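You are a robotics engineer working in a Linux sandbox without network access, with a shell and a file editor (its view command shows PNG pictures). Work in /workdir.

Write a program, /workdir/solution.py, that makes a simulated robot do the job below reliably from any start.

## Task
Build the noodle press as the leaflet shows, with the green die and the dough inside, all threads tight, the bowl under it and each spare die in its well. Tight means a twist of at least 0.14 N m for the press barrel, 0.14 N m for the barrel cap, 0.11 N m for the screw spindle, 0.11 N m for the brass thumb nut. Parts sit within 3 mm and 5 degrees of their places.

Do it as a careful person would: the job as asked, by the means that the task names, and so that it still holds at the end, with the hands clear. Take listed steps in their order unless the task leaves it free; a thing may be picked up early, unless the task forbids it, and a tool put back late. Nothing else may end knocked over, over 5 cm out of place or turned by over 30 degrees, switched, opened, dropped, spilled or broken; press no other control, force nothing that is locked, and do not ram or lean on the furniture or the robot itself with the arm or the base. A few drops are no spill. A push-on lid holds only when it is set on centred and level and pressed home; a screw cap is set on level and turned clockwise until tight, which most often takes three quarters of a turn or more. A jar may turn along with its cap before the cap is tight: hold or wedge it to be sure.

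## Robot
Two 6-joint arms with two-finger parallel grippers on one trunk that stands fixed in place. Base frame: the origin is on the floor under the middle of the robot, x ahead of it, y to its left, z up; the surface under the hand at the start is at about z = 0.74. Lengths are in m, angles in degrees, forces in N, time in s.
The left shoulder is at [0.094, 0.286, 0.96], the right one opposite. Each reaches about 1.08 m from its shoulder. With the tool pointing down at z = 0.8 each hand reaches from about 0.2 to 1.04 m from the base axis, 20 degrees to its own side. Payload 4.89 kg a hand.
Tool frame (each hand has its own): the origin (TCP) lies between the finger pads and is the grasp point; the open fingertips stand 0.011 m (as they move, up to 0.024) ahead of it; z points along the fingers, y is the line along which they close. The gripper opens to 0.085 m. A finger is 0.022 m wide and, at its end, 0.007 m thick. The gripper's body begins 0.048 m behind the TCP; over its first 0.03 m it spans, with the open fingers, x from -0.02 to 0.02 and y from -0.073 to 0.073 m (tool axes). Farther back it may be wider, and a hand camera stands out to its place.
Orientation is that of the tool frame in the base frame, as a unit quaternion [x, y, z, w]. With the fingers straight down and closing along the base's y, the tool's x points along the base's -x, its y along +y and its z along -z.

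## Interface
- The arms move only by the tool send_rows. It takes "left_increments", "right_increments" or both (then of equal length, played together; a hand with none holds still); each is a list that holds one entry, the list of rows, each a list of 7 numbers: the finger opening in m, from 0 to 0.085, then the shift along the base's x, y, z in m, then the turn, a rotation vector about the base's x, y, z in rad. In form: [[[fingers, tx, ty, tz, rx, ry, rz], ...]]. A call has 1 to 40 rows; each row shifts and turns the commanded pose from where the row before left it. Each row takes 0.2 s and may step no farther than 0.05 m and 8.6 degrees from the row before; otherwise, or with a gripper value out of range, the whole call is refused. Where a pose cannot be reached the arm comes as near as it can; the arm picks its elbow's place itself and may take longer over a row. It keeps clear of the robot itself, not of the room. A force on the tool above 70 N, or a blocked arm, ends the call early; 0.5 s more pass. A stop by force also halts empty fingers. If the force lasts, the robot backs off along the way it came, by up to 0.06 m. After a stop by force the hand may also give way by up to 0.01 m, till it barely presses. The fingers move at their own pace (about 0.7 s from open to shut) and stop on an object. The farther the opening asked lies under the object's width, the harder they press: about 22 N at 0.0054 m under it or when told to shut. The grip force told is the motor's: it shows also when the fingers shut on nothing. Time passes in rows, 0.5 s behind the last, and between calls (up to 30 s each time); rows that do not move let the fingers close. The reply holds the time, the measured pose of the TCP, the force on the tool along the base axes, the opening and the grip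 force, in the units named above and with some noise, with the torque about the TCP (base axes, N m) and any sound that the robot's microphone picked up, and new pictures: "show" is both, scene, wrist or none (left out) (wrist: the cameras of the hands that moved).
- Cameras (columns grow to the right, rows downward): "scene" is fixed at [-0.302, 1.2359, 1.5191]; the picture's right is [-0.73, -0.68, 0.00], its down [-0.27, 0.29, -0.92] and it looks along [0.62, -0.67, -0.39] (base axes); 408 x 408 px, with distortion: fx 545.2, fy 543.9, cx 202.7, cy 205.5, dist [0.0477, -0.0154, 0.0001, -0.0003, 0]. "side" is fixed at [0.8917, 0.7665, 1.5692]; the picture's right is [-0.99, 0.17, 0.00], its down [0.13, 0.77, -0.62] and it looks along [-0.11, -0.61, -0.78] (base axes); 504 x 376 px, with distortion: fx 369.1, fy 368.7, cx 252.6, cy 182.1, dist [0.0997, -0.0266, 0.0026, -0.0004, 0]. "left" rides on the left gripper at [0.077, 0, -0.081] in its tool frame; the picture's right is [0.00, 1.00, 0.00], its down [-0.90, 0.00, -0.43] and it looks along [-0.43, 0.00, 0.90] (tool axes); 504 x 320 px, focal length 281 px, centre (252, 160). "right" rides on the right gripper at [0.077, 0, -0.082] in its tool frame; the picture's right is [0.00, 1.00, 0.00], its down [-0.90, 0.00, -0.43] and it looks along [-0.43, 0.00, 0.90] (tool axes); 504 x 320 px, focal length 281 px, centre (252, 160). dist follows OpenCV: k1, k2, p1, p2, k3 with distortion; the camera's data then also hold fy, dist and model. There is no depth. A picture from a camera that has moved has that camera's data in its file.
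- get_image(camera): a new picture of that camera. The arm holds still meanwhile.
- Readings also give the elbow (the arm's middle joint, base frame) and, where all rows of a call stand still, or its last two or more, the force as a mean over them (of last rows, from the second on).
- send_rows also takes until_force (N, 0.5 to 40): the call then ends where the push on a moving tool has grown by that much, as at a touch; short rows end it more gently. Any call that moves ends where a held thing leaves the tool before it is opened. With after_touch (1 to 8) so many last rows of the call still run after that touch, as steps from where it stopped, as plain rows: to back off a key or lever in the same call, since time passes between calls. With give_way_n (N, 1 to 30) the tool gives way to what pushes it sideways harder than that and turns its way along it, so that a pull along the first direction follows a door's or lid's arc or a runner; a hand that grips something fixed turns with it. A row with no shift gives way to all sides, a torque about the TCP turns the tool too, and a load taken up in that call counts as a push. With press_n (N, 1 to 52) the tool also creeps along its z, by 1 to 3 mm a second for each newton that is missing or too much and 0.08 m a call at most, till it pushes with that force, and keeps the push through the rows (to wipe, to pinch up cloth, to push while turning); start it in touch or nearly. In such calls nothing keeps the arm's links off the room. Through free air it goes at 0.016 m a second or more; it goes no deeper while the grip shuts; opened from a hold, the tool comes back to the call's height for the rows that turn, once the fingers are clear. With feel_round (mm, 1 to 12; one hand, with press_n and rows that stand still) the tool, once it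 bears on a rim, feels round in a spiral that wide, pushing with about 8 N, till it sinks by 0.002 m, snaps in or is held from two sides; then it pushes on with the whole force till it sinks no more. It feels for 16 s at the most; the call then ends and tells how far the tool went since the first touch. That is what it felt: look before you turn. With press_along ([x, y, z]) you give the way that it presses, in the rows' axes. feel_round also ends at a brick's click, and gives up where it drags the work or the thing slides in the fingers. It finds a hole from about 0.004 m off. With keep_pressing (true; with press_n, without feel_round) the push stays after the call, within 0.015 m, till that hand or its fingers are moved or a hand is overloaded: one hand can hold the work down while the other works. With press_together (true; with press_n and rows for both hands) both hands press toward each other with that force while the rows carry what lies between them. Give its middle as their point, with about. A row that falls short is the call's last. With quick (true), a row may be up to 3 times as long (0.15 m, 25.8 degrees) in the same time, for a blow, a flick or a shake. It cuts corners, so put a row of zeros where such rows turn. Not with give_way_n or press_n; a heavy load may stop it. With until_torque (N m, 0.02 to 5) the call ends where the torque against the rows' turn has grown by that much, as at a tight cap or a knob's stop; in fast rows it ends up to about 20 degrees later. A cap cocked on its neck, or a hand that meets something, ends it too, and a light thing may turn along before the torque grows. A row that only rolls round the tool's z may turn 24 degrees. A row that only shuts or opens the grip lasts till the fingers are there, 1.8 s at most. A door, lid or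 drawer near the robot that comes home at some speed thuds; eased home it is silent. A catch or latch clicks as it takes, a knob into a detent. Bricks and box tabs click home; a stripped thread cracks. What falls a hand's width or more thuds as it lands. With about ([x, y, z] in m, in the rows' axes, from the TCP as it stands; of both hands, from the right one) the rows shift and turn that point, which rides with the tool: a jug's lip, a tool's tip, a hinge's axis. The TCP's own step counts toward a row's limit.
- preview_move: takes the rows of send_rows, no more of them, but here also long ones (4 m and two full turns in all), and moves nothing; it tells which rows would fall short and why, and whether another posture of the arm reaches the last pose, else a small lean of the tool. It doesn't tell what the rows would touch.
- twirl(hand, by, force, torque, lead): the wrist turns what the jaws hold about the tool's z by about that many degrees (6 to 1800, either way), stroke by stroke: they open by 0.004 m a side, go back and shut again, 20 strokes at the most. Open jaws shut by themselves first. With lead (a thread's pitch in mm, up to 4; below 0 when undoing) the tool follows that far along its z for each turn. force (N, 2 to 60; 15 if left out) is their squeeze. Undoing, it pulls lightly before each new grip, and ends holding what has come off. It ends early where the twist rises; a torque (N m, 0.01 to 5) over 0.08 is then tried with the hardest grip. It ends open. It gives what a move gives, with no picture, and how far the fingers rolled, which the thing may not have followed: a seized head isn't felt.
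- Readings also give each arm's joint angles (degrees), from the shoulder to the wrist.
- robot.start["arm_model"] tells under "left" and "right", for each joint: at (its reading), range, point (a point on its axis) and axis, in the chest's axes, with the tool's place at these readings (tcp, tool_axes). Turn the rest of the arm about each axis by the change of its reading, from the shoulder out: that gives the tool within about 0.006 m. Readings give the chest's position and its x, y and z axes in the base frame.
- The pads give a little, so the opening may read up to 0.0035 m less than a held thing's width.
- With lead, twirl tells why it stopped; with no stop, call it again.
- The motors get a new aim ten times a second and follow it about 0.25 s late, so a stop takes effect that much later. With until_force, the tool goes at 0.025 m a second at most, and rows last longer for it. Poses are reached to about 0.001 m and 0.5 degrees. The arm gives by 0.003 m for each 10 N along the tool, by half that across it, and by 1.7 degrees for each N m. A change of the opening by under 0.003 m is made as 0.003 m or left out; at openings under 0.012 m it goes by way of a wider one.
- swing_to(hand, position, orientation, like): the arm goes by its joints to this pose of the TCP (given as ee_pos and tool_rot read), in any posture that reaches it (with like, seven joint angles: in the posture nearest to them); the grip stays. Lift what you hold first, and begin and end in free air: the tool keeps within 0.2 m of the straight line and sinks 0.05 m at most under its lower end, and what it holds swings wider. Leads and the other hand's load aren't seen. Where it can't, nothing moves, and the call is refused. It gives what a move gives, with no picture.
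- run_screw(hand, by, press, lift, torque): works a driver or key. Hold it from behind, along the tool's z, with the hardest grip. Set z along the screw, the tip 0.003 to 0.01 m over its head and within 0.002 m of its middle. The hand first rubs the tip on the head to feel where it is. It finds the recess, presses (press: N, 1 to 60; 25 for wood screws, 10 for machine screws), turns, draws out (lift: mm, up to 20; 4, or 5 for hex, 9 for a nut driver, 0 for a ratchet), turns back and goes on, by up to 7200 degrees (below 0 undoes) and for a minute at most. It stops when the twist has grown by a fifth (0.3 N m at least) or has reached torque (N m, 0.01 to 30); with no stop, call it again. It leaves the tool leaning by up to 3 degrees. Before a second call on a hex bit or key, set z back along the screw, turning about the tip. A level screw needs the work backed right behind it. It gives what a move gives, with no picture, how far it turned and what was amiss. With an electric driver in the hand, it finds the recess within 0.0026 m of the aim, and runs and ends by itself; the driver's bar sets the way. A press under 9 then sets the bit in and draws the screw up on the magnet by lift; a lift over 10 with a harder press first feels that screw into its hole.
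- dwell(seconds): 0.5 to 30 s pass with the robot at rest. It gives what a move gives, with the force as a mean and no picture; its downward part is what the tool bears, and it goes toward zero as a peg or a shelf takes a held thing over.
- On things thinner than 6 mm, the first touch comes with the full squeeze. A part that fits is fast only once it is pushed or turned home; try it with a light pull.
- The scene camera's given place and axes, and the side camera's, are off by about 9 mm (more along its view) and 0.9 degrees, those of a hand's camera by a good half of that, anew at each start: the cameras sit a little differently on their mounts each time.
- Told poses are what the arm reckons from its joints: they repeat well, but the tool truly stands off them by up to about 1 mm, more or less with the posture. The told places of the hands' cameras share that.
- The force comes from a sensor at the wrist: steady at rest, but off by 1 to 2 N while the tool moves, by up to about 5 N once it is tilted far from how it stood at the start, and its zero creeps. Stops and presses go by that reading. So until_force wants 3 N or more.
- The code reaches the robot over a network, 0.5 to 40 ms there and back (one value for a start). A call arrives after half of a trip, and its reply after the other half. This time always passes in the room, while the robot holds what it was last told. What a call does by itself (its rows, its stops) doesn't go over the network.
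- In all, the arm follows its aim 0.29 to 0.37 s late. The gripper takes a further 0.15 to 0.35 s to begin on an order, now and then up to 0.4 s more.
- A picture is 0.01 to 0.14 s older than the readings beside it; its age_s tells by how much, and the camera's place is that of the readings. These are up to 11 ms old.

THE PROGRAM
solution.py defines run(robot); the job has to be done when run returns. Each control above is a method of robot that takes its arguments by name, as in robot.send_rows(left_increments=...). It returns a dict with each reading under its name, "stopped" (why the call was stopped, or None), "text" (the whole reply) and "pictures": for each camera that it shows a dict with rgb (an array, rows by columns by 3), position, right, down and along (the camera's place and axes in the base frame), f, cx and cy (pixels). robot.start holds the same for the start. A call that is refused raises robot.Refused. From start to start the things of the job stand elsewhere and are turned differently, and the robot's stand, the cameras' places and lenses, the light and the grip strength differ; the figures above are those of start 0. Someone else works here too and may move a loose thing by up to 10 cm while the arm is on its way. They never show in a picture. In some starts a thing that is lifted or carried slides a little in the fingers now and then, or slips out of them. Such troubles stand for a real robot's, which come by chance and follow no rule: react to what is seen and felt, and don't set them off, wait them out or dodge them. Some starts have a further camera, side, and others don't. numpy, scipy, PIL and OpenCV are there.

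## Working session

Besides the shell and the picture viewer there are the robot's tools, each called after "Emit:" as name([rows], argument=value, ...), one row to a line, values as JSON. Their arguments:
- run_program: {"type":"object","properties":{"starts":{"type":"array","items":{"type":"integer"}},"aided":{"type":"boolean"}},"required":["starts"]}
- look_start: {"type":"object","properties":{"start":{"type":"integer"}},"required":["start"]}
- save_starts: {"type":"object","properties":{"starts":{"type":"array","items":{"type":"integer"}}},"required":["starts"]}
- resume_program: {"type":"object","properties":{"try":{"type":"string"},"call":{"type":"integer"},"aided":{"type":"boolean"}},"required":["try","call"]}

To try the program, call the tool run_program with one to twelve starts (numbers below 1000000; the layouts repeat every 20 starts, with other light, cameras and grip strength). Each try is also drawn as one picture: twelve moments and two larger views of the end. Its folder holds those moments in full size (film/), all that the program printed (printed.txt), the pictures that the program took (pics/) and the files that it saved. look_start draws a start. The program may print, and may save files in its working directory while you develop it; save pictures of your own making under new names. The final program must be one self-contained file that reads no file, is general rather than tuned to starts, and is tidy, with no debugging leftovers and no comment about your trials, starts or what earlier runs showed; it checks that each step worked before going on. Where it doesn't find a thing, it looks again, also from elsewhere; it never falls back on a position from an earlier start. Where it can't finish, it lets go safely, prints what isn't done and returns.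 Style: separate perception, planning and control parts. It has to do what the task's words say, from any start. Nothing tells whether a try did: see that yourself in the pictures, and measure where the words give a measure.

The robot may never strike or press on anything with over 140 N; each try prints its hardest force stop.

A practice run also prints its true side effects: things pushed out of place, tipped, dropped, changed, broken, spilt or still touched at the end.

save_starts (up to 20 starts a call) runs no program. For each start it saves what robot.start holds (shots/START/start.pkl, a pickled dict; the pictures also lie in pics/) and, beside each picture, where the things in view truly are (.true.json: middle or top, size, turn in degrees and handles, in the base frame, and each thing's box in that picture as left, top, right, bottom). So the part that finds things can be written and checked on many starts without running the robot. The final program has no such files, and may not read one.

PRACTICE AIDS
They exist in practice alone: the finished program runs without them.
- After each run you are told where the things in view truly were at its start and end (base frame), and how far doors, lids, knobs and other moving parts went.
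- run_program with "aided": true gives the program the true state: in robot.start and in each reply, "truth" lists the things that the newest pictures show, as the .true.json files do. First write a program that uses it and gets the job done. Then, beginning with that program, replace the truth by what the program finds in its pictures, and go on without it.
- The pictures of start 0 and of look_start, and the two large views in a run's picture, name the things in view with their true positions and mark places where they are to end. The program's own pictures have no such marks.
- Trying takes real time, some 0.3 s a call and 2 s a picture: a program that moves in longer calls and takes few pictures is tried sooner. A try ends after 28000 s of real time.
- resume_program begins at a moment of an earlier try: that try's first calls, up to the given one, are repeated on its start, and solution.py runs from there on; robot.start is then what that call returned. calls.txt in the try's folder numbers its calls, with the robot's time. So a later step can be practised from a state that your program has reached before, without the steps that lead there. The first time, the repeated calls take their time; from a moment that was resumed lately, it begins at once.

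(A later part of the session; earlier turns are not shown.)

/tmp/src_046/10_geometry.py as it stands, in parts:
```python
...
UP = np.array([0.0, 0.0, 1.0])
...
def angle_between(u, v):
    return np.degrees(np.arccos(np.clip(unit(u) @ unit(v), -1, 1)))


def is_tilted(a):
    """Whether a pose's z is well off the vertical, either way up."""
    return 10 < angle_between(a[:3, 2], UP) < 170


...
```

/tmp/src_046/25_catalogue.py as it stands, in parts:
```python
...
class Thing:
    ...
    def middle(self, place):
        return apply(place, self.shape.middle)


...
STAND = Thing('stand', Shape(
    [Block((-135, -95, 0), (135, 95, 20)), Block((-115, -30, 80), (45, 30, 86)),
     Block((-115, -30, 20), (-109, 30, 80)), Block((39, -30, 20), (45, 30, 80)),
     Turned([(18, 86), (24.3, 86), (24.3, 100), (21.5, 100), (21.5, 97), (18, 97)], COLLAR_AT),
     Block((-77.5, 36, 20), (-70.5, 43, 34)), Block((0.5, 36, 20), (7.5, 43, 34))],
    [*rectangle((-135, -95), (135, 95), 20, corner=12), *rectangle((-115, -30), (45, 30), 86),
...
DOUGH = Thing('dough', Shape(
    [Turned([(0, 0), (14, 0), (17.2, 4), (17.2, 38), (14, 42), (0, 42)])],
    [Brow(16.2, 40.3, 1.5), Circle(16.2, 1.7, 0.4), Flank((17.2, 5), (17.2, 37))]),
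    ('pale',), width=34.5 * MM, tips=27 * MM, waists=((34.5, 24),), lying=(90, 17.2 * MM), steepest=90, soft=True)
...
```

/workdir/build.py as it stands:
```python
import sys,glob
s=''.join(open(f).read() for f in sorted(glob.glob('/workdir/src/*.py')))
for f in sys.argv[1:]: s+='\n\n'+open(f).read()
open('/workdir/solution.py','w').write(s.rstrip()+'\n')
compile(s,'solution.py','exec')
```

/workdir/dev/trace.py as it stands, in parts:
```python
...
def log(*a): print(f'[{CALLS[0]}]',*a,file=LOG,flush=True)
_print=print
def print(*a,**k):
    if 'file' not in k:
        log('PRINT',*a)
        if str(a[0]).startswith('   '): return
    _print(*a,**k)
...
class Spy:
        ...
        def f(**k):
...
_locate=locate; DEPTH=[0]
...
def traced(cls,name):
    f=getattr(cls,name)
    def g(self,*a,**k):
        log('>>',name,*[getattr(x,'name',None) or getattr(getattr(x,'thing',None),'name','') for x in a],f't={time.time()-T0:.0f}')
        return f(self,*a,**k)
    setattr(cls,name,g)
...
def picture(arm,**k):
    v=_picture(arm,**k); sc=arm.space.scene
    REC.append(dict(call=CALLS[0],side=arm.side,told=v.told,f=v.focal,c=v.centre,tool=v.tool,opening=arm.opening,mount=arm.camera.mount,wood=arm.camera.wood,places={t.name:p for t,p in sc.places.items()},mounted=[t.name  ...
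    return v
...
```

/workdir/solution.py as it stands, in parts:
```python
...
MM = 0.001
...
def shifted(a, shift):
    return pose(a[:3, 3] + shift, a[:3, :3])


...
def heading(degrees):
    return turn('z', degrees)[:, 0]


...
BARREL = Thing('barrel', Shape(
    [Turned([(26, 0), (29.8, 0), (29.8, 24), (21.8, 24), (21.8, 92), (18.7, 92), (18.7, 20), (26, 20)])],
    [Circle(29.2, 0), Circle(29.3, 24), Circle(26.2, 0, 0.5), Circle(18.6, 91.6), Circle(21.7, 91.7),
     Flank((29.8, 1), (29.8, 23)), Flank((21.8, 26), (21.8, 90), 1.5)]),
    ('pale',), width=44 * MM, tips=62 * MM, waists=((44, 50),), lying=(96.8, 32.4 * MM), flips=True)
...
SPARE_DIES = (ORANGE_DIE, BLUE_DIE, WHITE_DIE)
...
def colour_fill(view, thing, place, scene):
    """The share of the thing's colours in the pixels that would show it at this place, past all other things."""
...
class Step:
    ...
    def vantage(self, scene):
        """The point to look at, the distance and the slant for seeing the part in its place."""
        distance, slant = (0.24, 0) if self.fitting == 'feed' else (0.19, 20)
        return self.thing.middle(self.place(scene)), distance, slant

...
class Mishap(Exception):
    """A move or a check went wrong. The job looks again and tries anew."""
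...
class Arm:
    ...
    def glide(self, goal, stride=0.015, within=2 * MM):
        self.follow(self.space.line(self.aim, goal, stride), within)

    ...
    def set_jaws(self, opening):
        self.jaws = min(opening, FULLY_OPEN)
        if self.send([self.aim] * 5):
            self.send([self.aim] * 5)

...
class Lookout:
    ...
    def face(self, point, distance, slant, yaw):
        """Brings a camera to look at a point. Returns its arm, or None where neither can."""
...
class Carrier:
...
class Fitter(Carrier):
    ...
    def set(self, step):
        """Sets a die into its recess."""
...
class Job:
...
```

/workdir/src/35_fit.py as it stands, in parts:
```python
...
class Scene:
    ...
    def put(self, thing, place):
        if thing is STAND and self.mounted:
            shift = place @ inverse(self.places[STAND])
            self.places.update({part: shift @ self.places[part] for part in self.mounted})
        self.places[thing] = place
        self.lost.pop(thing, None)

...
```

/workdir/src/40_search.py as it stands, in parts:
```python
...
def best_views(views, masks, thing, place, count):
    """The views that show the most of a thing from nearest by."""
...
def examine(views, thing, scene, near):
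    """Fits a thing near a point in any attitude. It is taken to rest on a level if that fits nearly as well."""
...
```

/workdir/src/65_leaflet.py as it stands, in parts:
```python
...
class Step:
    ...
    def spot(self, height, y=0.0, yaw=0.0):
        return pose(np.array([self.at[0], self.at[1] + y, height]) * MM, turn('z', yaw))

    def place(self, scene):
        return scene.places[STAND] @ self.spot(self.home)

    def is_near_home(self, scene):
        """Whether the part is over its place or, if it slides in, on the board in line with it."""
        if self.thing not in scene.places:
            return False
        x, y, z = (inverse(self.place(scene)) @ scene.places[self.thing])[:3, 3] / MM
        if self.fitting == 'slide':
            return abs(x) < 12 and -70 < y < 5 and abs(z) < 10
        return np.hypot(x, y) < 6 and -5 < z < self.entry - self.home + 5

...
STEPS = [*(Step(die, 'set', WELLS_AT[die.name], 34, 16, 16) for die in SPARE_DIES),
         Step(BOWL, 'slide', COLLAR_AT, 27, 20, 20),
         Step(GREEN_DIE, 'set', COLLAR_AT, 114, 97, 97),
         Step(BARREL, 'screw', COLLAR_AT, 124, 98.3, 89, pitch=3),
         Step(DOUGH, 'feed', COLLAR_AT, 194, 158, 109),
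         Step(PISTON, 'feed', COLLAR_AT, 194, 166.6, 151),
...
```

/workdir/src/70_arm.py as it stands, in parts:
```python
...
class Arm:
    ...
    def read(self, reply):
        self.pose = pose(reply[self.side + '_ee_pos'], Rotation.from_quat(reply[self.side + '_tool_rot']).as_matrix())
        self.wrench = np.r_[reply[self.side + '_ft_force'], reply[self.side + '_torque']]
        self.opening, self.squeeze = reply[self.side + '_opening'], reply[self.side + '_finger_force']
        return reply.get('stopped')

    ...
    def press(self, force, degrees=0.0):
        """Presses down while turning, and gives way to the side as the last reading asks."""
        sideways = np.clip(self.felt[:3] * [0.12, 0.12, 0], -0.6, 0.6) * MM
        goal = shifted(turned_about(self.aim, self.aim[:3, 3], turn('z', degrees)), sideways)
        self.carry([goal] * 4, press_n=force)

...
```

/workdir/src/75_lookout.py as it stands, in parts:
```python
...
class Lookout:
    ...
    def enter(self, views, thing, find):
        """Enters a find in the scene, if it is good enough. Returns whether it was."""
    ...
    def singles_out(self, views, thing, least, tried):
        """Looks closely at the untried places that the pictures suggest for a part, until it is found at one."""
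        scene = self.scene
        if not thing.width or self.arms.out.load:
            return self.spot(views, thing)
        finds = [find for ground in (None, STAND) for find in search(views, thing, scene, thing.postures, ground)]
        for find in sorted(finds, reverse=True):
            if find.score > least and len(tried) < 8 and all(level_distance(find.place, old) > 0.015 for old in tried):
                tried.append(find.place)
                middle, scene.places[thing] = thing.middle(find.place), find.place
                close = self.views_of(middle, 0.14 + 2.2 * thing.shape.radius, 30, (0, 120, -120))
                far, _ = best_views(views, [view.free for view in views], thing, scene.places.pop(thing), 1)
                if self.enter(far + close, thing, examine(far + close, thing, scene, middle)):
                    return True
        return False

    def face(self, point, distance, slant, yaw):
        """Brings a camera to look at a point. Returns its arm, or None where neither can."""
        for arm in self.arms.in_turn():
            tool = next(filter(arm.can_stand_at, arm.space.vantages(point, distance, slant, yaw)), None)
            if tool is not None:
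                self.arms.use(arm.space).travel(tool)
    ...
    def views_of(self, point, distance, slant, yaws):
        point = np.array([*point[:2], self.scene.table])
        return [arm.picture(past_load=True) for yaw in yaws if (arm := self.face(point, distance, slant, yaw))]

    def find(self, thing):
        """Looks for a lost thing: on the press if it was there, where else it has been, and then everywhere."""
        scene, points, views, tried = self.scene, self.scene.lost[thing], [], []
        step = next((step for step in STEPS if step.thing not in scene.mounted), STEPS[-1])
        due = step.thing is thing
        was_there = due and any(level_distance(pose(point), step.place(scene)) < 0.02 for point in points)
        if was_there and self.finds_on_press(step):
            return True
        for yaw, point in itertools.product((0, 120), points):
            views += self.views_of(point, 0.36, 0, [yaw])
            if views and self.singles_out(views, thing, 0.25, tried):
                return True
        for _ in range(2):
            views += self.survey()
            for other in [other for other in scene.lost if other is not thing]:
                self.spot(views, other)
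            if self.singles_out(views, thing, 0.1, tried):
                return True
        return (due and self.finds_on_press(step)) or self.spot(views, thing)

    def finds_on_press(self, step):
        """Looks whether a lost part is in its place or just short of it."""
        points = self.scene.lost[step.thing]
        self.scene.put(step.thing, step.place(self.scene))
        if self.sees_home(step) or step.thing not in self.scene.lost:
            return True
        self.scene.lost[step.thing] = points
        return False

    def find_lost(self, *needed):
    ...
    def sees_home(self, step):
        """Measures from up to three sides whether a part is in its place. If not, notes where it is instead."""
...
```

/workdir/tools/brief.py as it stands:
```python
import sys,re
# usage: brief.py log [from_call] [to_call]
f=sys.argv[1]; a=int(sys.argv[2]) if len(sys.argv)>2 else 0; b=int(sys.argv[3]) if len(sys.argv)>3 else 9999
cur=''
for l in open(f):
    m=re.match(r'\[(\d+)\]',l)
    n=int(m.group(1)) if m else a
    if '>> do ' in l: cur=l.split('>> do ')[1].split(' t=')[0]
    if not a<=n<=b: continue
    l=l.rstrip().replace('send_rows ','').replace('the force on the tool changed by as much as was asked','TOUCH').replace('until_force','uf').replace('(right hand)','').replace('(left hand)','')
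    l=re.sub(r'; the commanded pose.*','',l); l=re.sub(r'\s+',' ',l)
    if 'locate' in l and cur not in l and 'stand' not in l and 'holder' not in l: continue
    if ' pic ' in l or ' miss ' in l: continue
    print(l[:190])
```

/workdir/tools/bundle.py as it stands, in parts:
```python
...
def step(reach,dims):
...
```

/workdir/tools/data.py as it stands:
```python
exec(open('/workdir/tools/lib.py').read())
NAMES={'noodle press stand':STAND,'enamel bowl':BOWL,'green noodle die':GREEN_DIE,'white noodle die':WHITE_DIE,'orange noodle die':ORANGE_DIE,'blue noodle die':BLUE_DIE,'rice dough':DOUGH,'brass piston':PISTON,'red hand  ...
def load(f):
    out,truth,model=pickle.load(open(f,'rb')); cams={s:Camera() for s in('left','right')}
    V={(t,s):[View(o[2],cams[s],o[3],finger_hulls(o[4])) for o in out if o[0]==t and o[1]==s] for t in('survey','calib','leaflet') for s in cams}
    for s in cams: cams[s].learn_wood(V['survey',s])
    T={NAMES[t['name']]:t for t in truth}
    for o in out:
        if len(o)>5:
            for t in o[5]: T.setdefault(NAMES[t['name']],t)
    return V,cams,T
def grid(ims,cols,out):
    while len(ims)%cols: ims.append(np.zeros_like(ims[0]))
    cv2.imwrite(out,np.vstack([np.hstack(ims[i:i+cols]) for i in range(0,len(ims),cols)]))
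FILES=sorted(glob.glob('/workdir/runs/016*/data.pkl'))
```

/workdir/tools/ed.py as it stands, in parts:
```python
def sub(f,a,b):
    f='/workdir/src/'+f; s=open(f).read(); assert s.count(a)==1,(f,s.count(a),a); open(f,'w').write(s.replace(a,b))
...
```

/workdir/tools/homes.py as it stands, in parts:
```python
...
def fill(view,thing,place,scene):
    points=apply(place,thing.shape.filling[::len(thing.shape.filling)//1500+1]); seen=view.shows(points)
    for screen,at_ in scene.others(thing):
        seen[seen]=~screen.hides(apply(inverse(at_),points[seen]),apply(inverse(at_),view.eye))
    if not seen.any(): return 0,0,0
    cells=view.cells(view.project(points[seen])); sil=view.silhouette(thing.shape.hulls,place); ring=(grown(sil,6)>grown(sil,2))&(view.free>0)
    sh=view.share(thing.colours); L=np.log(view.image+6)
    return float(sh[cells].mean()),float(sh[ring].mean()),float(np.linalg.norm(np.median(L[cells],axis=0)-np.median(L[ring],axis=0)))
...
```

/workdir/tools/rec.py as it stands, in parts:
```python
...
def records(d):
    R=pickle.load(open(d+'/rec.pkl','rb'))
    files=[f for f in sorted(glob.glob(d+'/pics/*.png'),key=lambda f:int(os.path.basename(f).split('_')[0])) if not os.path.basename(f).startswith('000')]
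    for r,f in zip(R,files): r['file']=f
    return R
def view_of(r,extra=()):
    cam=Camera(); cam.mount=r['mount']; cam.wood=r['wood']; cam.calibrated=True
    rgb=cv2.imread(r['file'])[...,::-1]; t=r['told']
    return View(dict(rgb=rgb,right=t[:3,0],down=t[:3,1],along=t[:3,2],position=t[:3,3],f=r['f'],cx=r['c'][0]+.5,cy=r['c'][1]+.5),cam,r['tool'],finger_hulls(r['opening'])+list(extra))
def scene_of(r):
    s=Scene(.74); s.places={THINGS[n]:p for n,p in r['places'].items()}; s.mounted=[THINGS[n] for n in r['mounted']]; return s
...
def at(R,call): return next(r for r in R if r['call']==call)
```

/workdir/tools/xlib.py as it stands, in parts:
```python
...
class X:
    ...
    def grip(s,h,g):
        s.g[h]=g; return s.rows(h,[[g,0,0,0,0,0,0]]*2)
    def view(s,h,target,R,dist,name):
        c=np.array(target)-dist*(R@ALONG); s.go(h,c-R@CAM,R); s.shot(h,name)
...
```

```bash
cd /workdir; cp -r src /tmp/src_053
python3 - <<'E'
exec(open('/workdir/tools/ed.py').read())
sub('75_lookout.py','''                tried.append(find.place)
                middle, scene.places[thing] = thing.middle(find.place), find.place
                close = self.views_of(middle, 0.14 + 2.2 * thing.shape.radius, 30, (0, 120, -120))
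                far, _ = best_views(views, [view.free for view in views], thing, scene.places.pop(thing), 1)
                if self.enter(far + close, thing, examine(far + close, thing, scene, middle)):
                    return True
        return False
''','''                tried.append(find.place)
                if self.finds_about(find.place, thing, views):
                    return True
        return False

    def finds_about(self, guess, thing, views=()):
        """Looks closely from three sides whether a lost part is about this place, in any attitude."""
        scene = self.scene
        middle, scene.places[thing] = thing.middle(guess), guess
        close = self.views_of(middle, 0.14 + 2.2 * thing.shape.radius, 30, (0, 120, -120))
        far, _ = best_views(views, [view.free for view in views], thing, scene.places.pop(thing), 1)
        return self.enter(far + close, thing, examine(far + close, thing, scene, middle))
''')
sub('75_lookout.py','''        point = np.array([*point[:2], self.scene.table])
        return [arm''','''        return [arm''')
sub('75_lookout.py','''            views += self.views_of(point, 0.36, 0, [yaw])''','''            views += self.views_of(np.array([*point[:2], scene.table]), 0.36, 0, [yaw])''')
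sub('75_lookout.py','''        """Looks whether a lost part is in its place or just short of it."""
        points = self.scene.lost[step.thing]
        self.scene.put(step.thing, step.place(self.scene))
        if self.sees_home(step) or step.thing not in self.scene.lost:
            return True
        self.scene.lost[step.thing] = points
        return False
''','''        """Looks whether a lost part is in its place, just short of it, or caught askew on its way in."""
        scene, points = self.scene, self.scene.lost[step.thing]
        scene.put(step.thing, step.place(scene))
        if self.sees_home(step) or step.thing not in scene.lost:
            return True
        scene.lost[step.thing] = points
        return self.finds_about(scene.places[STAND] @ step.spot(step.touch), step.thing)
''')
sub('65_leaflet.py','''        if self.thing not in scene.places:
            return False''','''        if self.thing not in scene.places or is_tilted(scene.places[self.thing]):
            return False''')
E
cat > /tmp/t2.py <<'E'
exec(open('/workdir/tools/rec.py').read())
import time
R=records('/workdir/runs/053_start238')
for calls in ((258,260,262,264),(327,329,331),(403,404)):
    vs=[view_of(at(R,c)) for c in calls]; r=at(R,calls[-1]); s=scene_of(r); s.places.pop(DOUGH,None); step=STEPS[6]
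    t=time.time(); f=examine(vs,DOUGH,s,DOUGH.middle(s.places[STAND]@step.spot(step.touch)))
    print(calls,f.score,f.place is not None and (DOUGH.middle(f.place),angle_between(f.place[:3,2],UP)),r['truth'].get('dough',{}).get('centre'),time.time()-t)
E
python3 build.py; python3 /tmp/t2.py; cat dev/inject2.py
```

```text
# dev: false negatives in start_thread (once per part): before turning or after it
import random
FAILED=set(); _st=Fitter.start_thread
def start_thread(self,step):
    if step.thing in FAILED: return _st(self,step)
    FAILED.add(step.thing); mode=random.Random(time.time()).choice(['touch','round','after'])
    if mode=='after': _st(self,step)
    else:
        self.fetch(step); self.lower_to(step.touch-4)
        if mode=='round': self.arms.out.feel_round(5,3)
    raise Mishap(f'INJECTED {mode} {step.thing.name}')
Fitter.start_thread=start_thread
traced(Fitter,'regrip')Traceback (most recent call last):
  File "/tmp/t2.py", line 6, in <module>
    t=time.time(); f=examine(vs,DOUGH,s,DOUGH.middle(s.places[STAND]@step.spot(step.touch)))
                     ~~~~~~~^^^^^^^^^^^^^^^^^^^^^^^^^^^^^^^^^^^^^^^^^^^^^^^^^^^^^^^^^^^^^^^^
  File "/workdir/src/40_search.py", line 196, in examine
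    level = level_of(scene.ground_at(middle), scene)[0]
            ~~~~~~~~^^^^^^^^^^^^^^^^^^^^^^^^^^^^^^^^
  File "/workdir/src/40_search.py", line 117, in level_of
    paint(region, (corners[:, :2] - MAP_CORNER) / MAP_CELL)
    ~~~~~^^^^^^^^^^^^^^^^^^^^^^^^^^^^^^^^^^^^^^^^^^^^^^^^^^
  File "/workdir/src/30_view.py", line 18, in paint
    cv2.fillConvexPoly(mask, hull, 1, shift=2)
    ~~~~~~~~~~~~~~~~~~^^^^^^^^^^^^^^^^^^^^^^^^
cv2.error: OpenCV(4.12.0) :-1: error: (-5:Bad argument) in function 'fillConvexPoly'
> Overload resolution failed:
>  - img data type = object is not supported
>  - Expected Ptr<cv::UMat> for argument 'img'
```

```bash
cd /workdir; sed -i 's/s.mounted=\[THINGS\[n\] for n in r\[.mounted.\]\]; return s/s.mounted=[THINGS[n] for n in r["mounted"]]; s.top=np.ones(MAP_SIZE[::-1],np.uint8); return s/' tools/rec.py; python3 /tmp/t2.py
```

```text
(258, 260, 262, 264) 0.8464363374789486 (array([ 0.763, -0.107,  0.933]), np.float64(44.16769271159546)) [0.764, -0.107, 0.931] 3.9079389572143555
(327, 329, 331) 0.0 (array([ 0.763, -0.107,  0.935]), np.float64(42.06098656538674)) [0.764, -0.107, 0.931] 2.4530067443847656
(403, 404) 0.0 (array([ 0.76 , -0.103,  0.93 ]), np.float64(13.971809875680094)) [1.133, 0.034, 0.757] 1.6328506469726562
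```

```bash
cd /workdir; cat > dev/inject3.py <<'E'

# dev: lets go of a part over the press (once per part), and samples the barrel with and without dough
RNG=np.random.default_rng(int(time.time()*1e3)%2**31); DROPPED=set(); P_DROP=.45
_ho=Carrier.hover_over
def hover_over(self,berth):
    tools=_ho(self,berth); arm=self.arms.out; thing=arm.load.thing
    if berth.support is STAND and berth.from_above and thing not in DROPPED:
        DROPPED.add(thing)
        if RNG.random()<(.9 if thing is DOUGH else .2 if thing in SPARE_DIES else P_DROP):
            off=heading(RNG.uniform(0,360))*RNG.uniform(1,7)*MM+UP*RNG.uniform(0,10)*MM
            arm.glide(shifted(arm.aim,off)); j=arm.jaws
            arm.set_jaws(arm.grip.width+.008); arm.set_jaws(j)
            _print('INJECT',thing.name,off*1e3); log('INJECT',thing.name,off*1e3)
            raise Mishap(f'the {thing.name} left the fingers')
    return tools
Carrier.hover_over=hover_over
_do=Job.do
def do(self,step):
    _do(self,step)
    if step.thing in (BARREL,DOUGH):
        lo=self.lookout; sc=self.scene; nxt=STEPS[6]
        for yaw in (0,120):
            arm=lo.face(*nxt.vantage(sc),yaw)
            if arm:
                v=arm.picture(); s=_locate([v],DOUGH,nxt.place(sc),sc,nxt.leeway)
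                log('SAMPLE',step.thing.name,f'sup {s.support:.2f} seen {s.seen:.2f} fill {colour_fill(v,DOUGH,s.place,sc):.2f}',(s.place-nxt.place(sc))[:3,3]*1e3)
Job.do=do
traced(Lookout,'finds_about')
E
python3 build.py dev/trace.py dev/inject3.py; python3 -c "import ast;ast.parse(open('/workdir/solution.py').read())"
```

```text
(no output)
```

Emit:
run_program(starts=[241,242,243,244,245,246,247,248], aided=true)

```text
start 241: the program ran to its end; ended at 1206 s after 426 calls; force stops 0; side effects: none; picture: runs/054_start241/film.png
truly, at the start (base frame, m): noodle press stand middle [0.675, 0.059, 0.79], turned -89.0 degrees; enamel bowl middle [0.469, 0.354, 0.762], turned -32.0 degrees; green noodle die middle [0.85, 0.006, 0.746], turned 102.0 degrees; white noodle die middle [0.467, 0.045, 0.746], turned 79.0 degrees; orange noodle die middle [0.477, -0.068, 0.746], turned 121.0 degrees; blue noodle die middle [0.618, -0.228, 0.746], turned -34.0 degrees; rice dough middle [0.801, 0.236, 0.761], turned -177.0 degrees; brass piston middle [0.513, 0.116, 0.754], turned 2.0 degrees; red hand wheel middle [0.489, -0.37, 0.746], turned -1.0 degrees; press barrel middle [0.82, 0.339, 0.767], turned -147.0 degrees; barrel cap middle [0.377, 0.075, 0.754], turned -69.0 degrees; screw spindle middle [0.342, -0.126, 0.752], turned 101.0 degrees; brass thumb nut middle [0.675, -0.328, 0.749], turned 18.0 degrees; spindle holder middle [0.535, -0.19, 0.755], turned -90.0 degrees; green saucer middle [0.67, 0.35, 0.743], turned -90.0 degrees; leaflet middle [0.925, -0.269, 0.873], turned -99.0 degrees
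truly, at the end (base frame, m): noodle press stand middle [0.675, 0.06, 0.79], turned -89.0 degrees; enamel bowl middle [0.675, 0.095, 0.782], turned -18.0 degrees; green noodle die middle [0.674, 0.095, 0.843], turned 105.0 degrees; white noodle die middle [0.617, -0.038, 0.762], turned 126.0 degrees; orange noodle die middle [0.677, -0.037, 0.762], turned 152.0 degrees; blue noodle die middle [0.736, -0.037, 0.762], turned -35.0 degrees; rice dough middle [0.675, 0.096, 0.87], turned 167.0 degrees; brass piston middle [0.675, 0.095, 0.905], turned 0.0 degrees; red hand wheel middle [0.489, -0.37, 0.746], turned -1.0 degrees; press barrel middle [0.674, 0.095, 0.875], turned 152.0 degrees; barrel cap middle [0.674, 0.095, 0.923], turned 85.0 degrees; screw spindle middle [0.681, -0.327, 0.753], turned -92.0 degrees; brass thumb nut middle [0.676, -0.347, 0.749], turned 12.0 degrees
INJECT blue die [-2.1 -6.   3.3]
Trouble: the blue die left the fingers
INJECT green die [-1.2 -3.   9.9]
Trouble: the green die left the fingers
INJECT dough [ 1.5 -0.2  7.6]
Trouble: the dough left the fingers
INJECT cap [-3.3  5.6  7.7]
Trouble: the cap left the fingers
INJECT spindle [-6.2  1.1  7.6]
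Trouble: the spindle left the fingers
Trouble: there is no way to bring the spindle to its place
Trouble: there is no way to bring the spindle to its place
Trouble: there is no way to bring the spindle to its place
Trouble: there is no way to bring the spindle to its place
Trouble: there is no way to bring the spindle to its place
Trouble: there is no way to bring the spindle to its place
Trouble: there is no way to bring the spindle to its place
Trouble: there is no way to bring the spindle to its place
Trouble: there is no way to bring the spindle to its place
Trouble: there is no way to bring the spindle to its place
Trouble: there is no way to bring the spindle to its place
Giving up: the trouble persists
Not done: spindle, wheel, thumb nut
calls 426 s 2331

start 242: the program ran to its end; ended at 1948 s after 685 calls; force stops 0; side effects: none; picture: runs/054_start242/film.png
truly, at the start (base frame, m): noodle press stand middle [0.834, 0.029, 0.79], turned -91.0 degrees; enamel bowl middle [0.695, 0.422, 0.762], turned 3.0 degrees; green noodle die middle [0.831, -0.162, 0.746], turned 155.0 degrees; white noodle die middle [0.663, -0.088, 0.746], turned -147.0 degrees; orange noodle die middle [0.812, -0.272, 0.746], turned -112.0 degrees; blue noodle die middle [0.763, -0.392, 0.746], turned -149.0 degrees; rice dough middle [1.01, 0.155, 0.761], turned -169.0 degrees; brass piston middle [0.87, 0.238, 0.754], turned 57.0 degrees; red hand wheel middle [0.661, -0.294, 0.746], turned 102.0 degrees; press barrel middle [0.574, 0.139, 0.767], turned 136.0 degrees; barrel cap middle [0.821, 0.488, 0.754], turned 55.0 degrees; screw spindle middle [0.641, -0.413, 0.752], turned -20.0 degrees; brass thumb nut middle [0.905, -0.192, 0.749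], turned 145.0 degrees; spindle holder middle [0.685, -0.19, 0.755], turned -90.0 degrees; green saucer middle [0.82, 0.35, 0.743], turned -90.0 degrees
truly, at the end (base frame, m): noodle press stand middle [0.818, 0.03, 0.79], turned -92.0 degrees; enamel bowl middle [0.821, 0.065, 0.782], turned -62.0 degrees; green noodle die middle [0.819, 0.064, 0.843], turned 155.0 degrees; white noodle die middle [0.756, -0.066, 0.762], turned -149.0 degrees; orange noodle die middle [0.815, -0.068, 0.762], turned -51.0 degrees; blue noodle die middle [0.874, -0.071, 0.762], turned -152.0 degrees; rice dough middle [0.819, 0.065, 0.87], turned 173.0 degrees; brass piston middle [0.819, 0.064, 0.905], turned 53.0 degrees; red hand wheel middle [0.819, 0.065, 0.994], turned -3.0 degrees; press barrel middle [0.819, 0.065, 0.875], turned 59.0 degrees; barrel cap middle [0.819, 0.065, 0.923], turned -163.0 degrees; screw spindle middle [0.819, 0.065, 0.967], turned 88.0 degrees; brass thumb nut middle [0.819, 0.065, 1.009], turned -131.0 degrees
INJECT orange die [ 1.4 -1.5  2.7]
Trouble: the orange die left the fingers
INJECT dough [-5.5 -4.   3.2]
Trouble: the dough left the fingers
Trouble: the dough left the fingers
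INJECT cap [3.4 3.7 3.5]
Trouble: the cap left the fingers
INJECT wheel [-5.5  1.3  3.7]
Trouble: the wheel left the fingers
INJECT thumb nut [-1.5 -0.8  3.8]
Trouble: the thumb nut left the fingers
The noodle press is built.
calls 685 s 1659

start 243: the program ran to its end; ended at 1395 s after 473 calls; force stops 0; side effects: none; picture: runs/054_start243/film.png
truly, at the start (base frame, m): noodle press stand middle [0.669, -0.092, 0.79], turned -91.0 degrees; enamel bowl middle [0.338, 0.084, 0.762], turned -38.0 degrees; green noodle die middle [0.77, -0.452, 0.746], turned 59.0 degrees; white noodle die middle [0.486, -0.216, 0.746], turned 88.0 degrees; orange noodle die middle [0.862, -0.013, 0.746], turned 1.0 degrees; blue noodle die middle [0.687, -0.434, 0.746], turned 133.0 degrees; rice dough middle [0.588, 0.216, 0.761], turned -52.0 degrees; brass piston middle [0.466, 0.334, 0.754], turned -1.0 degrees; red hand wheel middle [0.389, -0.466, 0.746], turned -179.0 degrees; press barrel middle [0.751, 0.144, 0.767], turned 99.0 degrees; barrel cap middle [0.499, -0.109, 0.754], turned 4.0 degrees; screw spindle middle [0.349, -0.208, 0.752], turned -156.0 degrees; brass thumb nut middle [0.707, -0.288, 0.749], turned -51.0 degrees; green saucer middle [0.67, 0.25, 0.743], turned -90.0 degrees; spindle holder middle [0.535, -0.29, 0.755], turned -90.0 degrees; leaflet middle [0.917, -0.361, 0.873], turned -89.0 degrees
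truly, at the end (base frame, m): noodle press stand middle [0.669, -0.092, 0.79], turned -91.0 degrees; enamel bowl middle [0.671, -0.056, 0.782], turned -29.0 degrees; green noodle die middle [0.669, -0.056, 0.843], turned 48.0 degrees; white noodle die middle [0.608, -0.188, 0.762], turned 117.0 degrees; orange noodle die middle [0.667, -0.189, 0.762], turned 46.0 degrees; blue noodle die middle [0.727, -0.19, 0.762], turned 132.0 degrees; rice dough middle [0.669, -0.055, 0.87], turned -43.0 degrees; brass piston middle [0.669, -0.057, 0.905], turned 13.0 degrees; red hand wheel middle [0.669, -0.056, 0.994], turned -2.0 degrees; press barrel middle [0.669, -0.057, 0.875], turned -107.0 degrees; barrel cap middle [0.669, -0.057, 0.923], turned -179.0 degrees; screw spindle middle [0.669, -0.057, 0.967], turned 87.0 degrees; brass thumb nut middle [0.669, -0.057, 1.009], turned 42.0 degrees; spindle holder middle [0.535, -0.29, 0.755], turned -90.0 degrees
Trouble: the bowl left the fingers
INJECT barrel [4.1 0.9 4.3]
Trouble: the barrel left the fingers
INJECT dough [4.6 0.2 2.8]
Trouble: the dough left the fingers
Trouble: the piston left the fingers
INJECT piston [ 0.9 -2.8  1.5]
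Trouble: the piston left the fingers
Trouble: the fingers missed the piston
Trouble: the fingers missed the piston
Trouble: the cap slid in the fingers
INJECT wheel [ 1.  -0.8  5.3]
Trouble: the wheel left the fingers
The noodle press is built.
calls 473 s 1247

start 244: the program ran to its end; ended at 1281 s after 515 calls; force stops 0; side effects: none; picture: runs/054_start244/film.png
truly, at the start (base frame, m): noodle press stand middle [0.717, -0.123, 0.79], turned 179.0 degrees; enamel bowl middle [0.485, 0.18, 0.762], turned 75.0 degrees; green noodle die middle [0.828, -0.39, 0.746], turned -63.0 degrees; white noodle die middle [0.716, -0.425, 0.746], turned 127.0 degrees; orange noodle die middle [0.63, -0.456, 0.746], turned -177.0 degrees; blue noodle die middle [0.522, -0.066, 0.746], turned -37.0 degrees; rice dough middle [0.49, 0.297, 0.761], turned -136.0 degrees; brass piston middle [0.708, 0.328, 0.754], turned -120.0 degrees; red hand wheel middle [0.438, -0.236, 0.746], turned -14.0 degrees; press barrel middle [0.785, 0.094, 0.767], turned -104.0 degrees; barrel cap middle [0.567, 0.047, 0.754], turned 57.0 degrees; screw spindle middle [0.766, -0.3, 0.752], turned -78.0 degrees; brass thumb nut middle [0.662, -0.319, 0.749], turned -30.0 degrees; green saucer middle [0.72, 0.25, 0.743], turned -90.0 degrees; spindle holder middle [0.585, -0.29, 0.755], turned -90.0 degrees; leaflet middle [0.989, -0.321, 0.873], turned -91.0 degrees
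truly, at the end (base frame, m): noodle press stand middle [0.716, -0.123, 0.79], turned 179.0 degrees; enamel bowl middle [0.751, -0.125, 0.782], turned 74.0 degrees; green noodle die middle [0.752, -0.123, 0.843], turned -67.0 degrees; white noodle die middle [0.619, -0.061, 0.762], turned 136.0 degrees; orange noodle die middle [0.617, -0.12, 0.762], turned -179.0 degrees; blue noodle die middle [0.616, -0.181, 0.762], turned -35.0 degrees; rice dough middle [0.537, 0.295, 0.757], turned -88.0 degrees; brass piston middle [0.752, -0.124, 0.863], turned -105.0 degrees; red hand wheel middle [0.438, -0.236, 0.746], turned -14.0 degrees; press barrel middle [0.751, -0.124, 0.875], turned -105.0 degrees; barrel cap middle [0.567, 0.047, 0.754], turned 57.0 degrees; screw spindle middle [0.766, -0.3, 0.752], turned -78.0 degrees; brass thumb nut middle [0.662, -0.319, 0.749], turned -30.0 degrees
INJECT blue die [ 3.7 -5.7  8.3]
Trouble: the blue die left the fingers
Trouble: the fingers missed the white die
INJECT green die [-1.2  0.5  8. ]
Trouble: the green die left the fingers
Trouble: the dough left the fingers
Trouble: the piston left the fingers
Trouble: the piston left the fingers
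INJECT piston [0.2 5.5 9.4]
Trouble: the piston left the fingers
Trouble: the fingers missed the piston
Trouble: the fingers missed the piston
Trouble: the fingers missed the piston
Trouble: the fingers missed the piston
Trouble: the fingers missed the piston
Trouble: the fingers missed the piston
Trouble: the fingers missed the piston
Trouble: the fingers missed the piston
Trouble: the fingers missed the piston
Giving up: the trouble persists
Not done: piston, cap, spindle, wheel, thumb nut
calls 515 s 930

start 245: the program ran to its end; ended at 1320 s after 447 calls; force stops 0; side effects: none; picture: runs/054_start245/film.png
truly, at the start (base frame, m): noodle press stand middle [0.762, 0.089, 0.79], turned -91.0 degrees; enamel bowl middle [0.522, 0.167, 0.762], turned -105.0 degrees; green noodle die middle [0.462, -0.242, 0.746], turned -166.0 degrees; white noodle die middle [0.869, -0.199, 0.746], turned 22.0 degrees; orange noodle die middle [0.781, -0.272, 0.746], turned -23.0 degrees; blue noodle die middle [0.681, -0.424, 0.746], turned -55.0 degrees; rice dough middle [0.926, 0.065, 0.761], turned -113.0 degrees; brass piston middle [0.694, 0.35, 0.754], turned -13.0 degrees; red hand wheel middle [0.567, 0.007, 0.746], turned -20.0 degrees; press barrel middle [0.78, 0.456, 0.767], turned -45.0 degrees; barrel cap middle [0.928, 0.251, 0.754], turned 18.0 degrees; screw spindle middle [0.792, -0.113, 0.752], turned -57.0 degrees; brass thumb nut middle [0.781, -0.2, 0.749], turned 15.0 degrees; spindle holder middle [0.635, -0.19, 0.755], turned -90.0 degrees; green saucer middle [0.77, 0.35, 0.743], turned -90.0 degrees
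truly, at the end (base frame, m): noodle press stand middle [0.762, 0.089, 0.79], turned -91.0 degrees; enamel bowl middle [0.764, 0.123, 0.782], turned -64.0 degrees; green noodle die middle [0.763, 0.123, 0.843], turned 179.0 degrees; white noodle die middle [0.701, -0.008, 0.762], turned 20.0 degrees; orange noodle die middle [0.761, -0.01, 0.762], turned 36.0 degrees; blue noodle die middle [0.819, -0.01, 0.762], turned -46.0 degrees; rice dough middle [0.761, 0.124, 0.87], turned -115.0 degrees; brass piston middle [0.762, 0.124, 0.905], turned -17.0 degrees; red hand wheel middle [0.763, 0.124, 0.994], turned 90.0 degrees; press barrel middle [0.763, 0.124, 0.875], turned -99.0 degrees; barrel cap middle [0.763, 0.124, 0.923], turned 106.0 degrees; screw spindle middle [0.763, 0.124, 0.967], turned 90.0 degrees; brass thumb nut middle [0.763, 0.124, 1.009], turned 106.0 degrees
INJECT blue die [-2.2 -6.2  0.2]
Trouble: the blue die left the fingers
INJECT green die [-4.3  0.7  2.7]
Trouble: the green die left the fingers
INJECT barrel [-2.3 -0.4  7.2]
Trouble: the barrel left the fingers
INJECT dough [-2.8 -4.9  0.7]
Trouble: the dough left the fingers
Trouble: the dough left the fingers
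INJECT wheel [-5.2  1.8  5.2]
Trouble: the wheel left the fingers
The noodle press is built.
calls 447 s 1143

start 246: the program ran to its end; ended at 1445 s after 580 calls; force stops 0; side effects: none; picture: runs/054_start246/film.png
truly, at the start (base frame, m): noodle press stand middle [0.723, -0.017, 0.79], turned -89.0 degrees; enamel bowl middle [0.609, 0.193, 0.762], turned -89.0 degrees; green noodle die middle [0.891, 0.001, 0.746], turned -117.0 degrees; white noodle die middle [0.838, -0.221, 0.746], turned -112.0 degrees; orange noodle die middle [0.71, -0.218, 0.746], turned 143.0 degrees; blue noodle die middle [0.551, 0.047, 0.746], turned -30.0 degrees; rice dough middle [0.466, 0.095, 0.761], turned -69.0 degrees; brass piston middle [0.589, 0.317, 0.754], turned -157.0 degrees; red hand wheel middle [0.49, -0.392, 0.746], turned 63.0 degrees; press barrel middle [0.871, 0.172, 0.767], turned -94.0 degrees; barrel cap middle [0.422, 0.194, 0.754], turned -168.0 degrees; screw spindle middle [0.468, -0.151, 0.752], turned -67.0 degrees; brass thumb nut middle [0.572, -0.129, 0.749], turned 37.0 degrees; spindle holder middle [0.585, -0.24, 0.755], turned -90.0 degrees; green saucer middle [0.72, 0.3, 0.743], turned -90.0 degrees
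truly, at the end (base frame, m): noodle press stand middle [0.722, -0.017, 0.79], turned -89.0 degrees; enamel bowl middle [0.722, 0.019, 0.782], turned -44.0 degrees; green noodle die middle [0.722, 0.018, 0.847], turned 41.0 degrees; white noodle die middle [0.664, -0.115, 0.762], turned -111.0 degrees; orange noodle die middle [0.723, -0.114, 0.762], turned -141.0 degrees; blue noodle die middle [0.784, -0.114, 0.762], turned -72.0 degrees; rice dough middle [0.466, 0.095, 0.761], turned -69.0 degrees; brass piston middle [0.589, 0.317, 0.754], turned -157.0 degrees; red hand wheel middle [0.49, -0.392, 0.746], turned 63.0 degrees; press barrel middle [0.722, 0.018, 0.882], turned -96.0 degrees; barrel cap middle [0.422, 0.194, 0.754], turned -168.0 degrees; screw spindle middle [0.468, -0.151, 0.752], turned -67.0 degrees; brass thumb nut middle [0.572, -0.129, 0.749], turned 37.0 degrees
Trouble: the fingers missed the orange die
INJECT orange die [-1.1 -2.7  8.7]
Trouble: the orange die left the fingers
Trouble: the blue die slid in the fingers
INJECT green die [3.7 5.5 4.1]
Trouble: the green die left the fingers
Trouble: the fingers missed the green die
INJECT barrel [-2.1  2.6  5.5]
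Trouble: the barrel left the fingers
Trouble: the barrel is not fast in its place
Trouble: the barrel is not fast in its place
Trouble: the barrel is not fast in its place
Trouble: the barrel is not fast in its place
Trouble: the barrel is not fast in its place
Trouble: the barrel is not fast in its place
Trouble: the barrel is not fast in its place
Trouble: the barrel is not fast in its place
Trouble: the barrel is not fast in its place
Trouble: the barrel is not fast in its place
Trouble: the barrel is not fast in its place
Giving up: the trouble persists
Not done: barrel, dough, piston, cap, spindle, wheel, thumb nut
calls 580 s 1106

start 247: the program ran to its end; ended at 3959 s after 1521 calls; force stops 0; side effects: none; picture: runs/054_start247/film.png
truly, at the start (base frame, m): noodle press stand middle [0.697, -0.061, 0.79], turned 14.0 degrees; enamel bowl middle [0.562, 0.152, 0.762], turned -89.0 degrees; green noodle die middle [0.773, -0.375, 0.746], turned -51.0 degrees; white noodle die middle [0.531, -0.229, 0.746], turned -17.0 degrees; orange noodle die middle [0.431, -0.222, 0.746], turned -138.0 degrees; blue noodle die middle [0.731, -0.277, 0.746], turned -44.0 degrees; rice dough middle [1.004, 0.098, 0.761], turned 97.0 degrees; brass piston middle [0.453, 0.082, 0.754], turned -141.0 degrees; red hand wheel middle [0.597, -0.442, 0.746], turned 179.0 degrees; press barrel middle [0.905, 0.36, 0.767], turned 5.0 degrees; barrel cap middle [0.53, 0.329, 0.754], turned -108.0 degrees; screw spindle middle [0.834, -0.285, 0.752], turned 146.0 degrees; brass thumb nut middle [0.706, -0.373, 0.749], turned -81.0 degrees; green saucer middle [0.77, 0.25, 0.743], turned -90.0 degrees; spindle holder middle [0.635, -0.29, 0.755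], turned -90.0 degrees
truly, at the end (base frame, m): noodle press stand middle [0.697, -0.061, 0.79], turned 14.0 degrees; enamel bowl middle [0.663, -0.069, 0.782], turned -92.0 degrees; green noodle die middle [0.663, -0.07, 0.843], turned -53.0 degrees; white noodle die middle [0.805, -0.096, 0.762], turned -18.0 degrees; orange noodle die middle [0.791, -0.038, 0.762], turned -139.0 degrees; blue noodle die middle [0.778, 0.02, 0.762], turned -44.0 degrees; rice dough middle [0.664, -0.068, 0.87], turned 141.0 degrees; brass piston middle [0.663, -0.07, 0.905], turned -135.0 degrees; red hand wheel middle [0.663, -0.07, 0.994], turned -78.0 degrees; press barrel middle [0.663, -0.07, 0.875], turned 87.0 degrees; barrel cap middle [0.663, -0.07, 0.923], turned -43.0 degrees; screw spindle middle [0.663, -0.07, 0.967], turned -76.0 degrees; brass thumb nut middle [0.65, -0.091, 1.001], turned -56.0 degrees
INJECT blue die [ 3.7 -5.6  0.6]
Trouble: the blue die left the fingers
INJECT barrel [-2.9 -5.3  9.1]
Trouble: the barrel left the fingers
INJECT dough [-4.2  4.3  5.1]
Trouble: the dough left the fingers
Trouble: the dough left the fingers
INJECT piston [-2.5 -2.5  0.5]
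Trouble: the piston left the fingers
INJECT cap [-3.8 -0.2  6.6]
Trouble: the cap left the fingers
INJECT wheel [-4.7 -0.2  7. ]
Trouble: the wheel left the fingers
INJECT thumb nut [-2.6 -2.3  9. ]
Trouble: the thumb nut left the fingers
Trouble: the thumb nut is nowhere to be seen
Trouble: the thumb nut is nowhere to be seen
Trouble: the thumb nut is nowhere to be seen
Trouble: the thumb nut is nowhere to be seen
Trouble: the thumb nut is nowhere to be seen
Trouble: the thumb nut is nowhere to be seen
Trouble: the thumb nut is nowhere to be seen
Trouble: the thumb nut is nowhere to be seen
Trouble: the thumb nut is nowhere to be seen
Trouble: the thumb nut is nowhere to be seen
Trouble: the thumb nut is nowhere to be seen
Giving up: the trouble persists
Not done: thumb nut
calls 1521 s 2743

start 248: the program ran to its end; ended at 2934 s after 1059 calls; force stops 0; side effects: none; picture: runs/054_start248/film.png
truly, at the start (base frame, m): noodle press stand middle [0.78, 0.002, 0.79], turned -91.0 degrees; enamel bowl middle [0.604, 0.391, 0.762], turned -108.0 degrees; green noodle die middle [0.786, -0.441, 0.746], turned -177.0 degrees; white noodle die middle [0.752, -0.208, 0.746], turned 161.0 degrees; orange noodle die middle [0.618, -0.075, 0.746], turned 26.0 degrees; blue noodle die middle [0.861, -0.365, 0.746], turned 158.0 degrees; rice dough middle [0.762, 0.4, 0.761], turned 101.0 degrees; brass piston middle [0.995, 0.196, 0.754], turned 173.0 degrees; red hand wheel middle [0.605, -0.451, 0.746], turned 137.0 degrees; press barrel middle [0.539, 0.035, 0.767], turned -112.0 degrees; barrel cap middle [0.665, 0.211, 0.754], turned -54.0 degrees; screw spindle middle [0.515, -0.102, 0.752], turned -74.0 degrees; brass thumb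 nut middle [0.828, -0.276, 0.749], turned 74.0 degrees; spindle holder middle [0.635, -0.24, 0.755], turned -90.0 degrees; green saucer middle [0.77, 0.3, 0.743], turned -90.0 degrees; leaflet middle [1.034, -0.262, 0.873], turned -97.0 degrees
truly, at the end (base frame, m): noodle press stand middle [0.78, 0.002, 0.79], turned -91.0 degrees; enamel bowl middle [0.782, 0.037, 0.782], turned -84.0 degrees; green noodle die middle [0.781, 0.038, 0.843], turned -178.0 degrees; white noodle die middle [0.718, -0.095, 0.762], turned 160.0 degrees; orange noodle die middle [0.777, -0.095, 0.762], turned 69.0 degrees; blue noodle die middle [0.838, -0.097, 0.762], turned 156.0 degrees; rice dough middle [0.779, 0.038, 0.87], turned 57.0 degrees; brass piston middle [0.781, 0.037, 0.905], turned 159.0 degrees; red hand wheel middle [0.781, 0.037, 0.994], turned -117.0 degrees; press barrel middle [0.781, 0.037, 0.875], turned -106.0 degrees; barrel cap middle [0.781, 0.037, 0.923], turned 35.0 degrees; screw spindle middle [0.781, 0.037, 0.967], turned 58.0 degrees; brass thumb nut middle [0.781, 0.037, 1.009], turned 163.0 degrees
INJECT green die [ 0.7 -3.9  6. ]
Trouble: the green die left the fingers
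INJECT dough [-0.3  4.8  5.7]
Trouble: the dough left the fingers
Trouble: the left arm fell short
INJECT piston [ 3.1 -4.4  0.3]
Trouble: the piston left the fingers
Trouble: the piston is nowhere to be seen
Trouble: the piston is nowhere to be seen
Trouble: the piston is not where it seems to be
Trouble: the piston is nowhere to be seen
Trouble: the piston is not where it seems to be
Trouble: the fingers missed the piston
Trouble: the fingers missed the piston
INJECT spindle [-0.2  1.3  1.5]
Trouble: the spindle left the fingers
The noodle press is built.
calls 1059 s 2147
```

```bash
cd /workdir; grep -h SAMPLE runs/054_*/log.txt | cut -c1-100; python3 tools/brief.py runs/054_start244/log.txt | grep -n -A22 "PRINT Trouble: the dough left" | cut -c1-170 | head -40
```

```text
[190] SAMPLE barrel sup 0.91 seen 1.00 fill 0.67 [-0.  -0.2 -7.5]
[192] SAMPLE barrel sup 0.90 seen 1.00 fill 0.63 [-0.7  0.1 -5.7]
[219] SAMPLE dough sup 0.96 seen 1.00 fill 1.00 [0.2 1.2 8.9]
[221] SAMPLE dough sup 0.89 seen 1.00 fill 0.99 [1.  0.6 3.2]
[212] SAMPLE barrel sup 0.81 seen 1.00 fill 0.78 [ 0.9 -1.1 -5.5]
[214] SAMPLE barrel sup 0.83 seen 1.00 fill 0.74 [ 1.  -0.2 -9.7]
[351] SAMPLE dough sup 0.96 seen 1.00 fill 0.99 [0.3 1.  7.5]
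[353] SAMPLE dough sup 0.97 seen 1.00 fill 0.98 [0.9 0.9 8.5]
[230] SAMPLE barrel sup 0.75 seen 1.00 fill 0.71 [ 0.7  1.1 -9.5]
[232] SAMPLE barrel sup 0.75 seen 1.00 fill 0.72 [ -1.2   0.2 -12. ]
[261] SAMPLE dough sup 0.97 seen 1.00 fill 0.99 [-1.5  0.3  9.7]
[263] SAMPLE dough sup 0.97 seen 1.00 fill 0.99 [-1.3  0.3  8.9]
[210] SAMPLE barrel sup 0.79 seen 1.00 fill 0.39 [ 0.9 -0.1 -5.3]
[212] SAMPLE barrel sup 0.80 seen 1.00 fill 0.38 [  0.2   0.8 -11.6]
[237] SAMPLE dough sup 0.75 seen 1.00 fill 0.47 [ 0.1  0.1 -8.1]
[239] SAMPLE dough sup 0.80 seen 1.00 fill 0.39 [ 0.2  0.2 -8.1]
[214] SAMPLE barrel sup 0.72 seen 1.00 fill 0.75 [  0.    0.2 -11.4]
[216] SAMPLE barrel sup 0.67 seen 1.00 fill 0.73 [-0.2  1.  -8.1]
[305] SAMPLE dough sup 0.94 seen 1.00 fill 0.99 [-1.2 -0.  11.6]
[307] SAMPLE dough sup 0.92 seen 1.00 fill 0.99 [-1.6  0.2 10.4]
[232] SAMPLE barrel sup 0.84 seen 1.00 fill 0.66 [-0.6 -1.  -7.9]
[234] SAMPLE barrel sup 0.73 seen 1.00 fill 0.65 [ 0.3 -0.7 -9.9]
[423] SAMPLE dough sup 0.93 seen 1.00 fill 0.99 [ 1.  -0.9  8.7]
[425] SAMPLE dough sup 0.92 seen 1.00 fill 0.99 [ 0.1 -0.4 -2.2]
[194] SAMPLE barrel sup 0.77 seen 1.00 fill 0.66 [ 0.   0.7 -4.7]
[196] SAMPLE barrel sup 0.82 seen 1.00 fill 0.66 [ -0.9   0.2 -11.7]
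[267] SAMPLE dough sup 0.95 seen 1.00 fill 1.00 [-1.   0.3  6.7]
[269] SAMPLE dough sup 0.95 seen 1.00 fill 0.99 [-1.   0.1  7.8]
283:[229] PRINT Trouble: the dough left the fingers
284-[229] >> recover t=490
285-[230] imprint None L0 -0.04
286-[231] left {} 5 [ 750.7 -123. 244.3] F [0.6 1. 0.4] open 45.6 0.0
287-[231] >> do dough t=492
288-[231] >> find dough t=492
289-[231] >> sees_home dough t=492
290-[232] locate stand sup 0.72 seen 0.42 moved [-0.1 0. -0. ] 0.0° err[0.2 0.9 0.1] tilt 0/0
291-[232] locate dough sup 0.16 seen 0.48 moved [-0. 0. 12.4] 0.0° err[ 214.2 -417.9 125.5] tilt 0/90
292-[233] left {} 14 [767.9 -93.7 264.2] F [ 1.5 1.6 -0.7] open 45.6 0.1
293-[234] locate stand sup 0.76 seen 0.67 moved [-0.3 -0.5 0. ] 0.0° err[-0. 0.4 0.1] tilt 0/0
294-[234] locate dough sup 0.81 seen 1.00 moved [ 0.1 -0.1 -7.9] 0.0° err[ 214. -418.6 105.3] tilt 0/90
295-[234] >> sees_home dough t=496
296-[235] locate stand sup 0.76 seen 0.67 moved [ 0.1 -0. 0. ] 0.0° err[0. 0.4 0.1] tilt 0/0
297-[235] locate dough sup 0.82 seen 1.00 moved [ 0.1 -0.1 -7.5] 0.0° err[ 214.1 -418.5 105.6] tilt 0/90
298-[236] left {} 2 [768.3 -92.9 264.1] F [ 1.5 1.5 -0.3] open 45.6 0.1
299-[237] SAMPLE dough sup 0.75 seen 1.00 fill 0.47 [ 0.1 0.1 -8.1]
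300-[238] left {} 9 [750.1 -89. 263.3] F [ 1.7 1.1 -0.1] open 45.6 0.0
301-[239] SAMPLE dough sup 0.80 seen 1.00 fill 0.39 [ 0.2 0.2 -8.1]
302-[239] >> do piston t=500
303-[240] left {} 23 [707.7 327.7 101.9] F [0.5 0.9 0.2] open 25.6 0.1
304-[241] locate piston sup 0.87 seen 1.00 moved [ 0.1 -0.1 0. ] 0.0° err[-0.2 -0. 0.1] tilt 0/0
305-[241] >> take piston t=504
```

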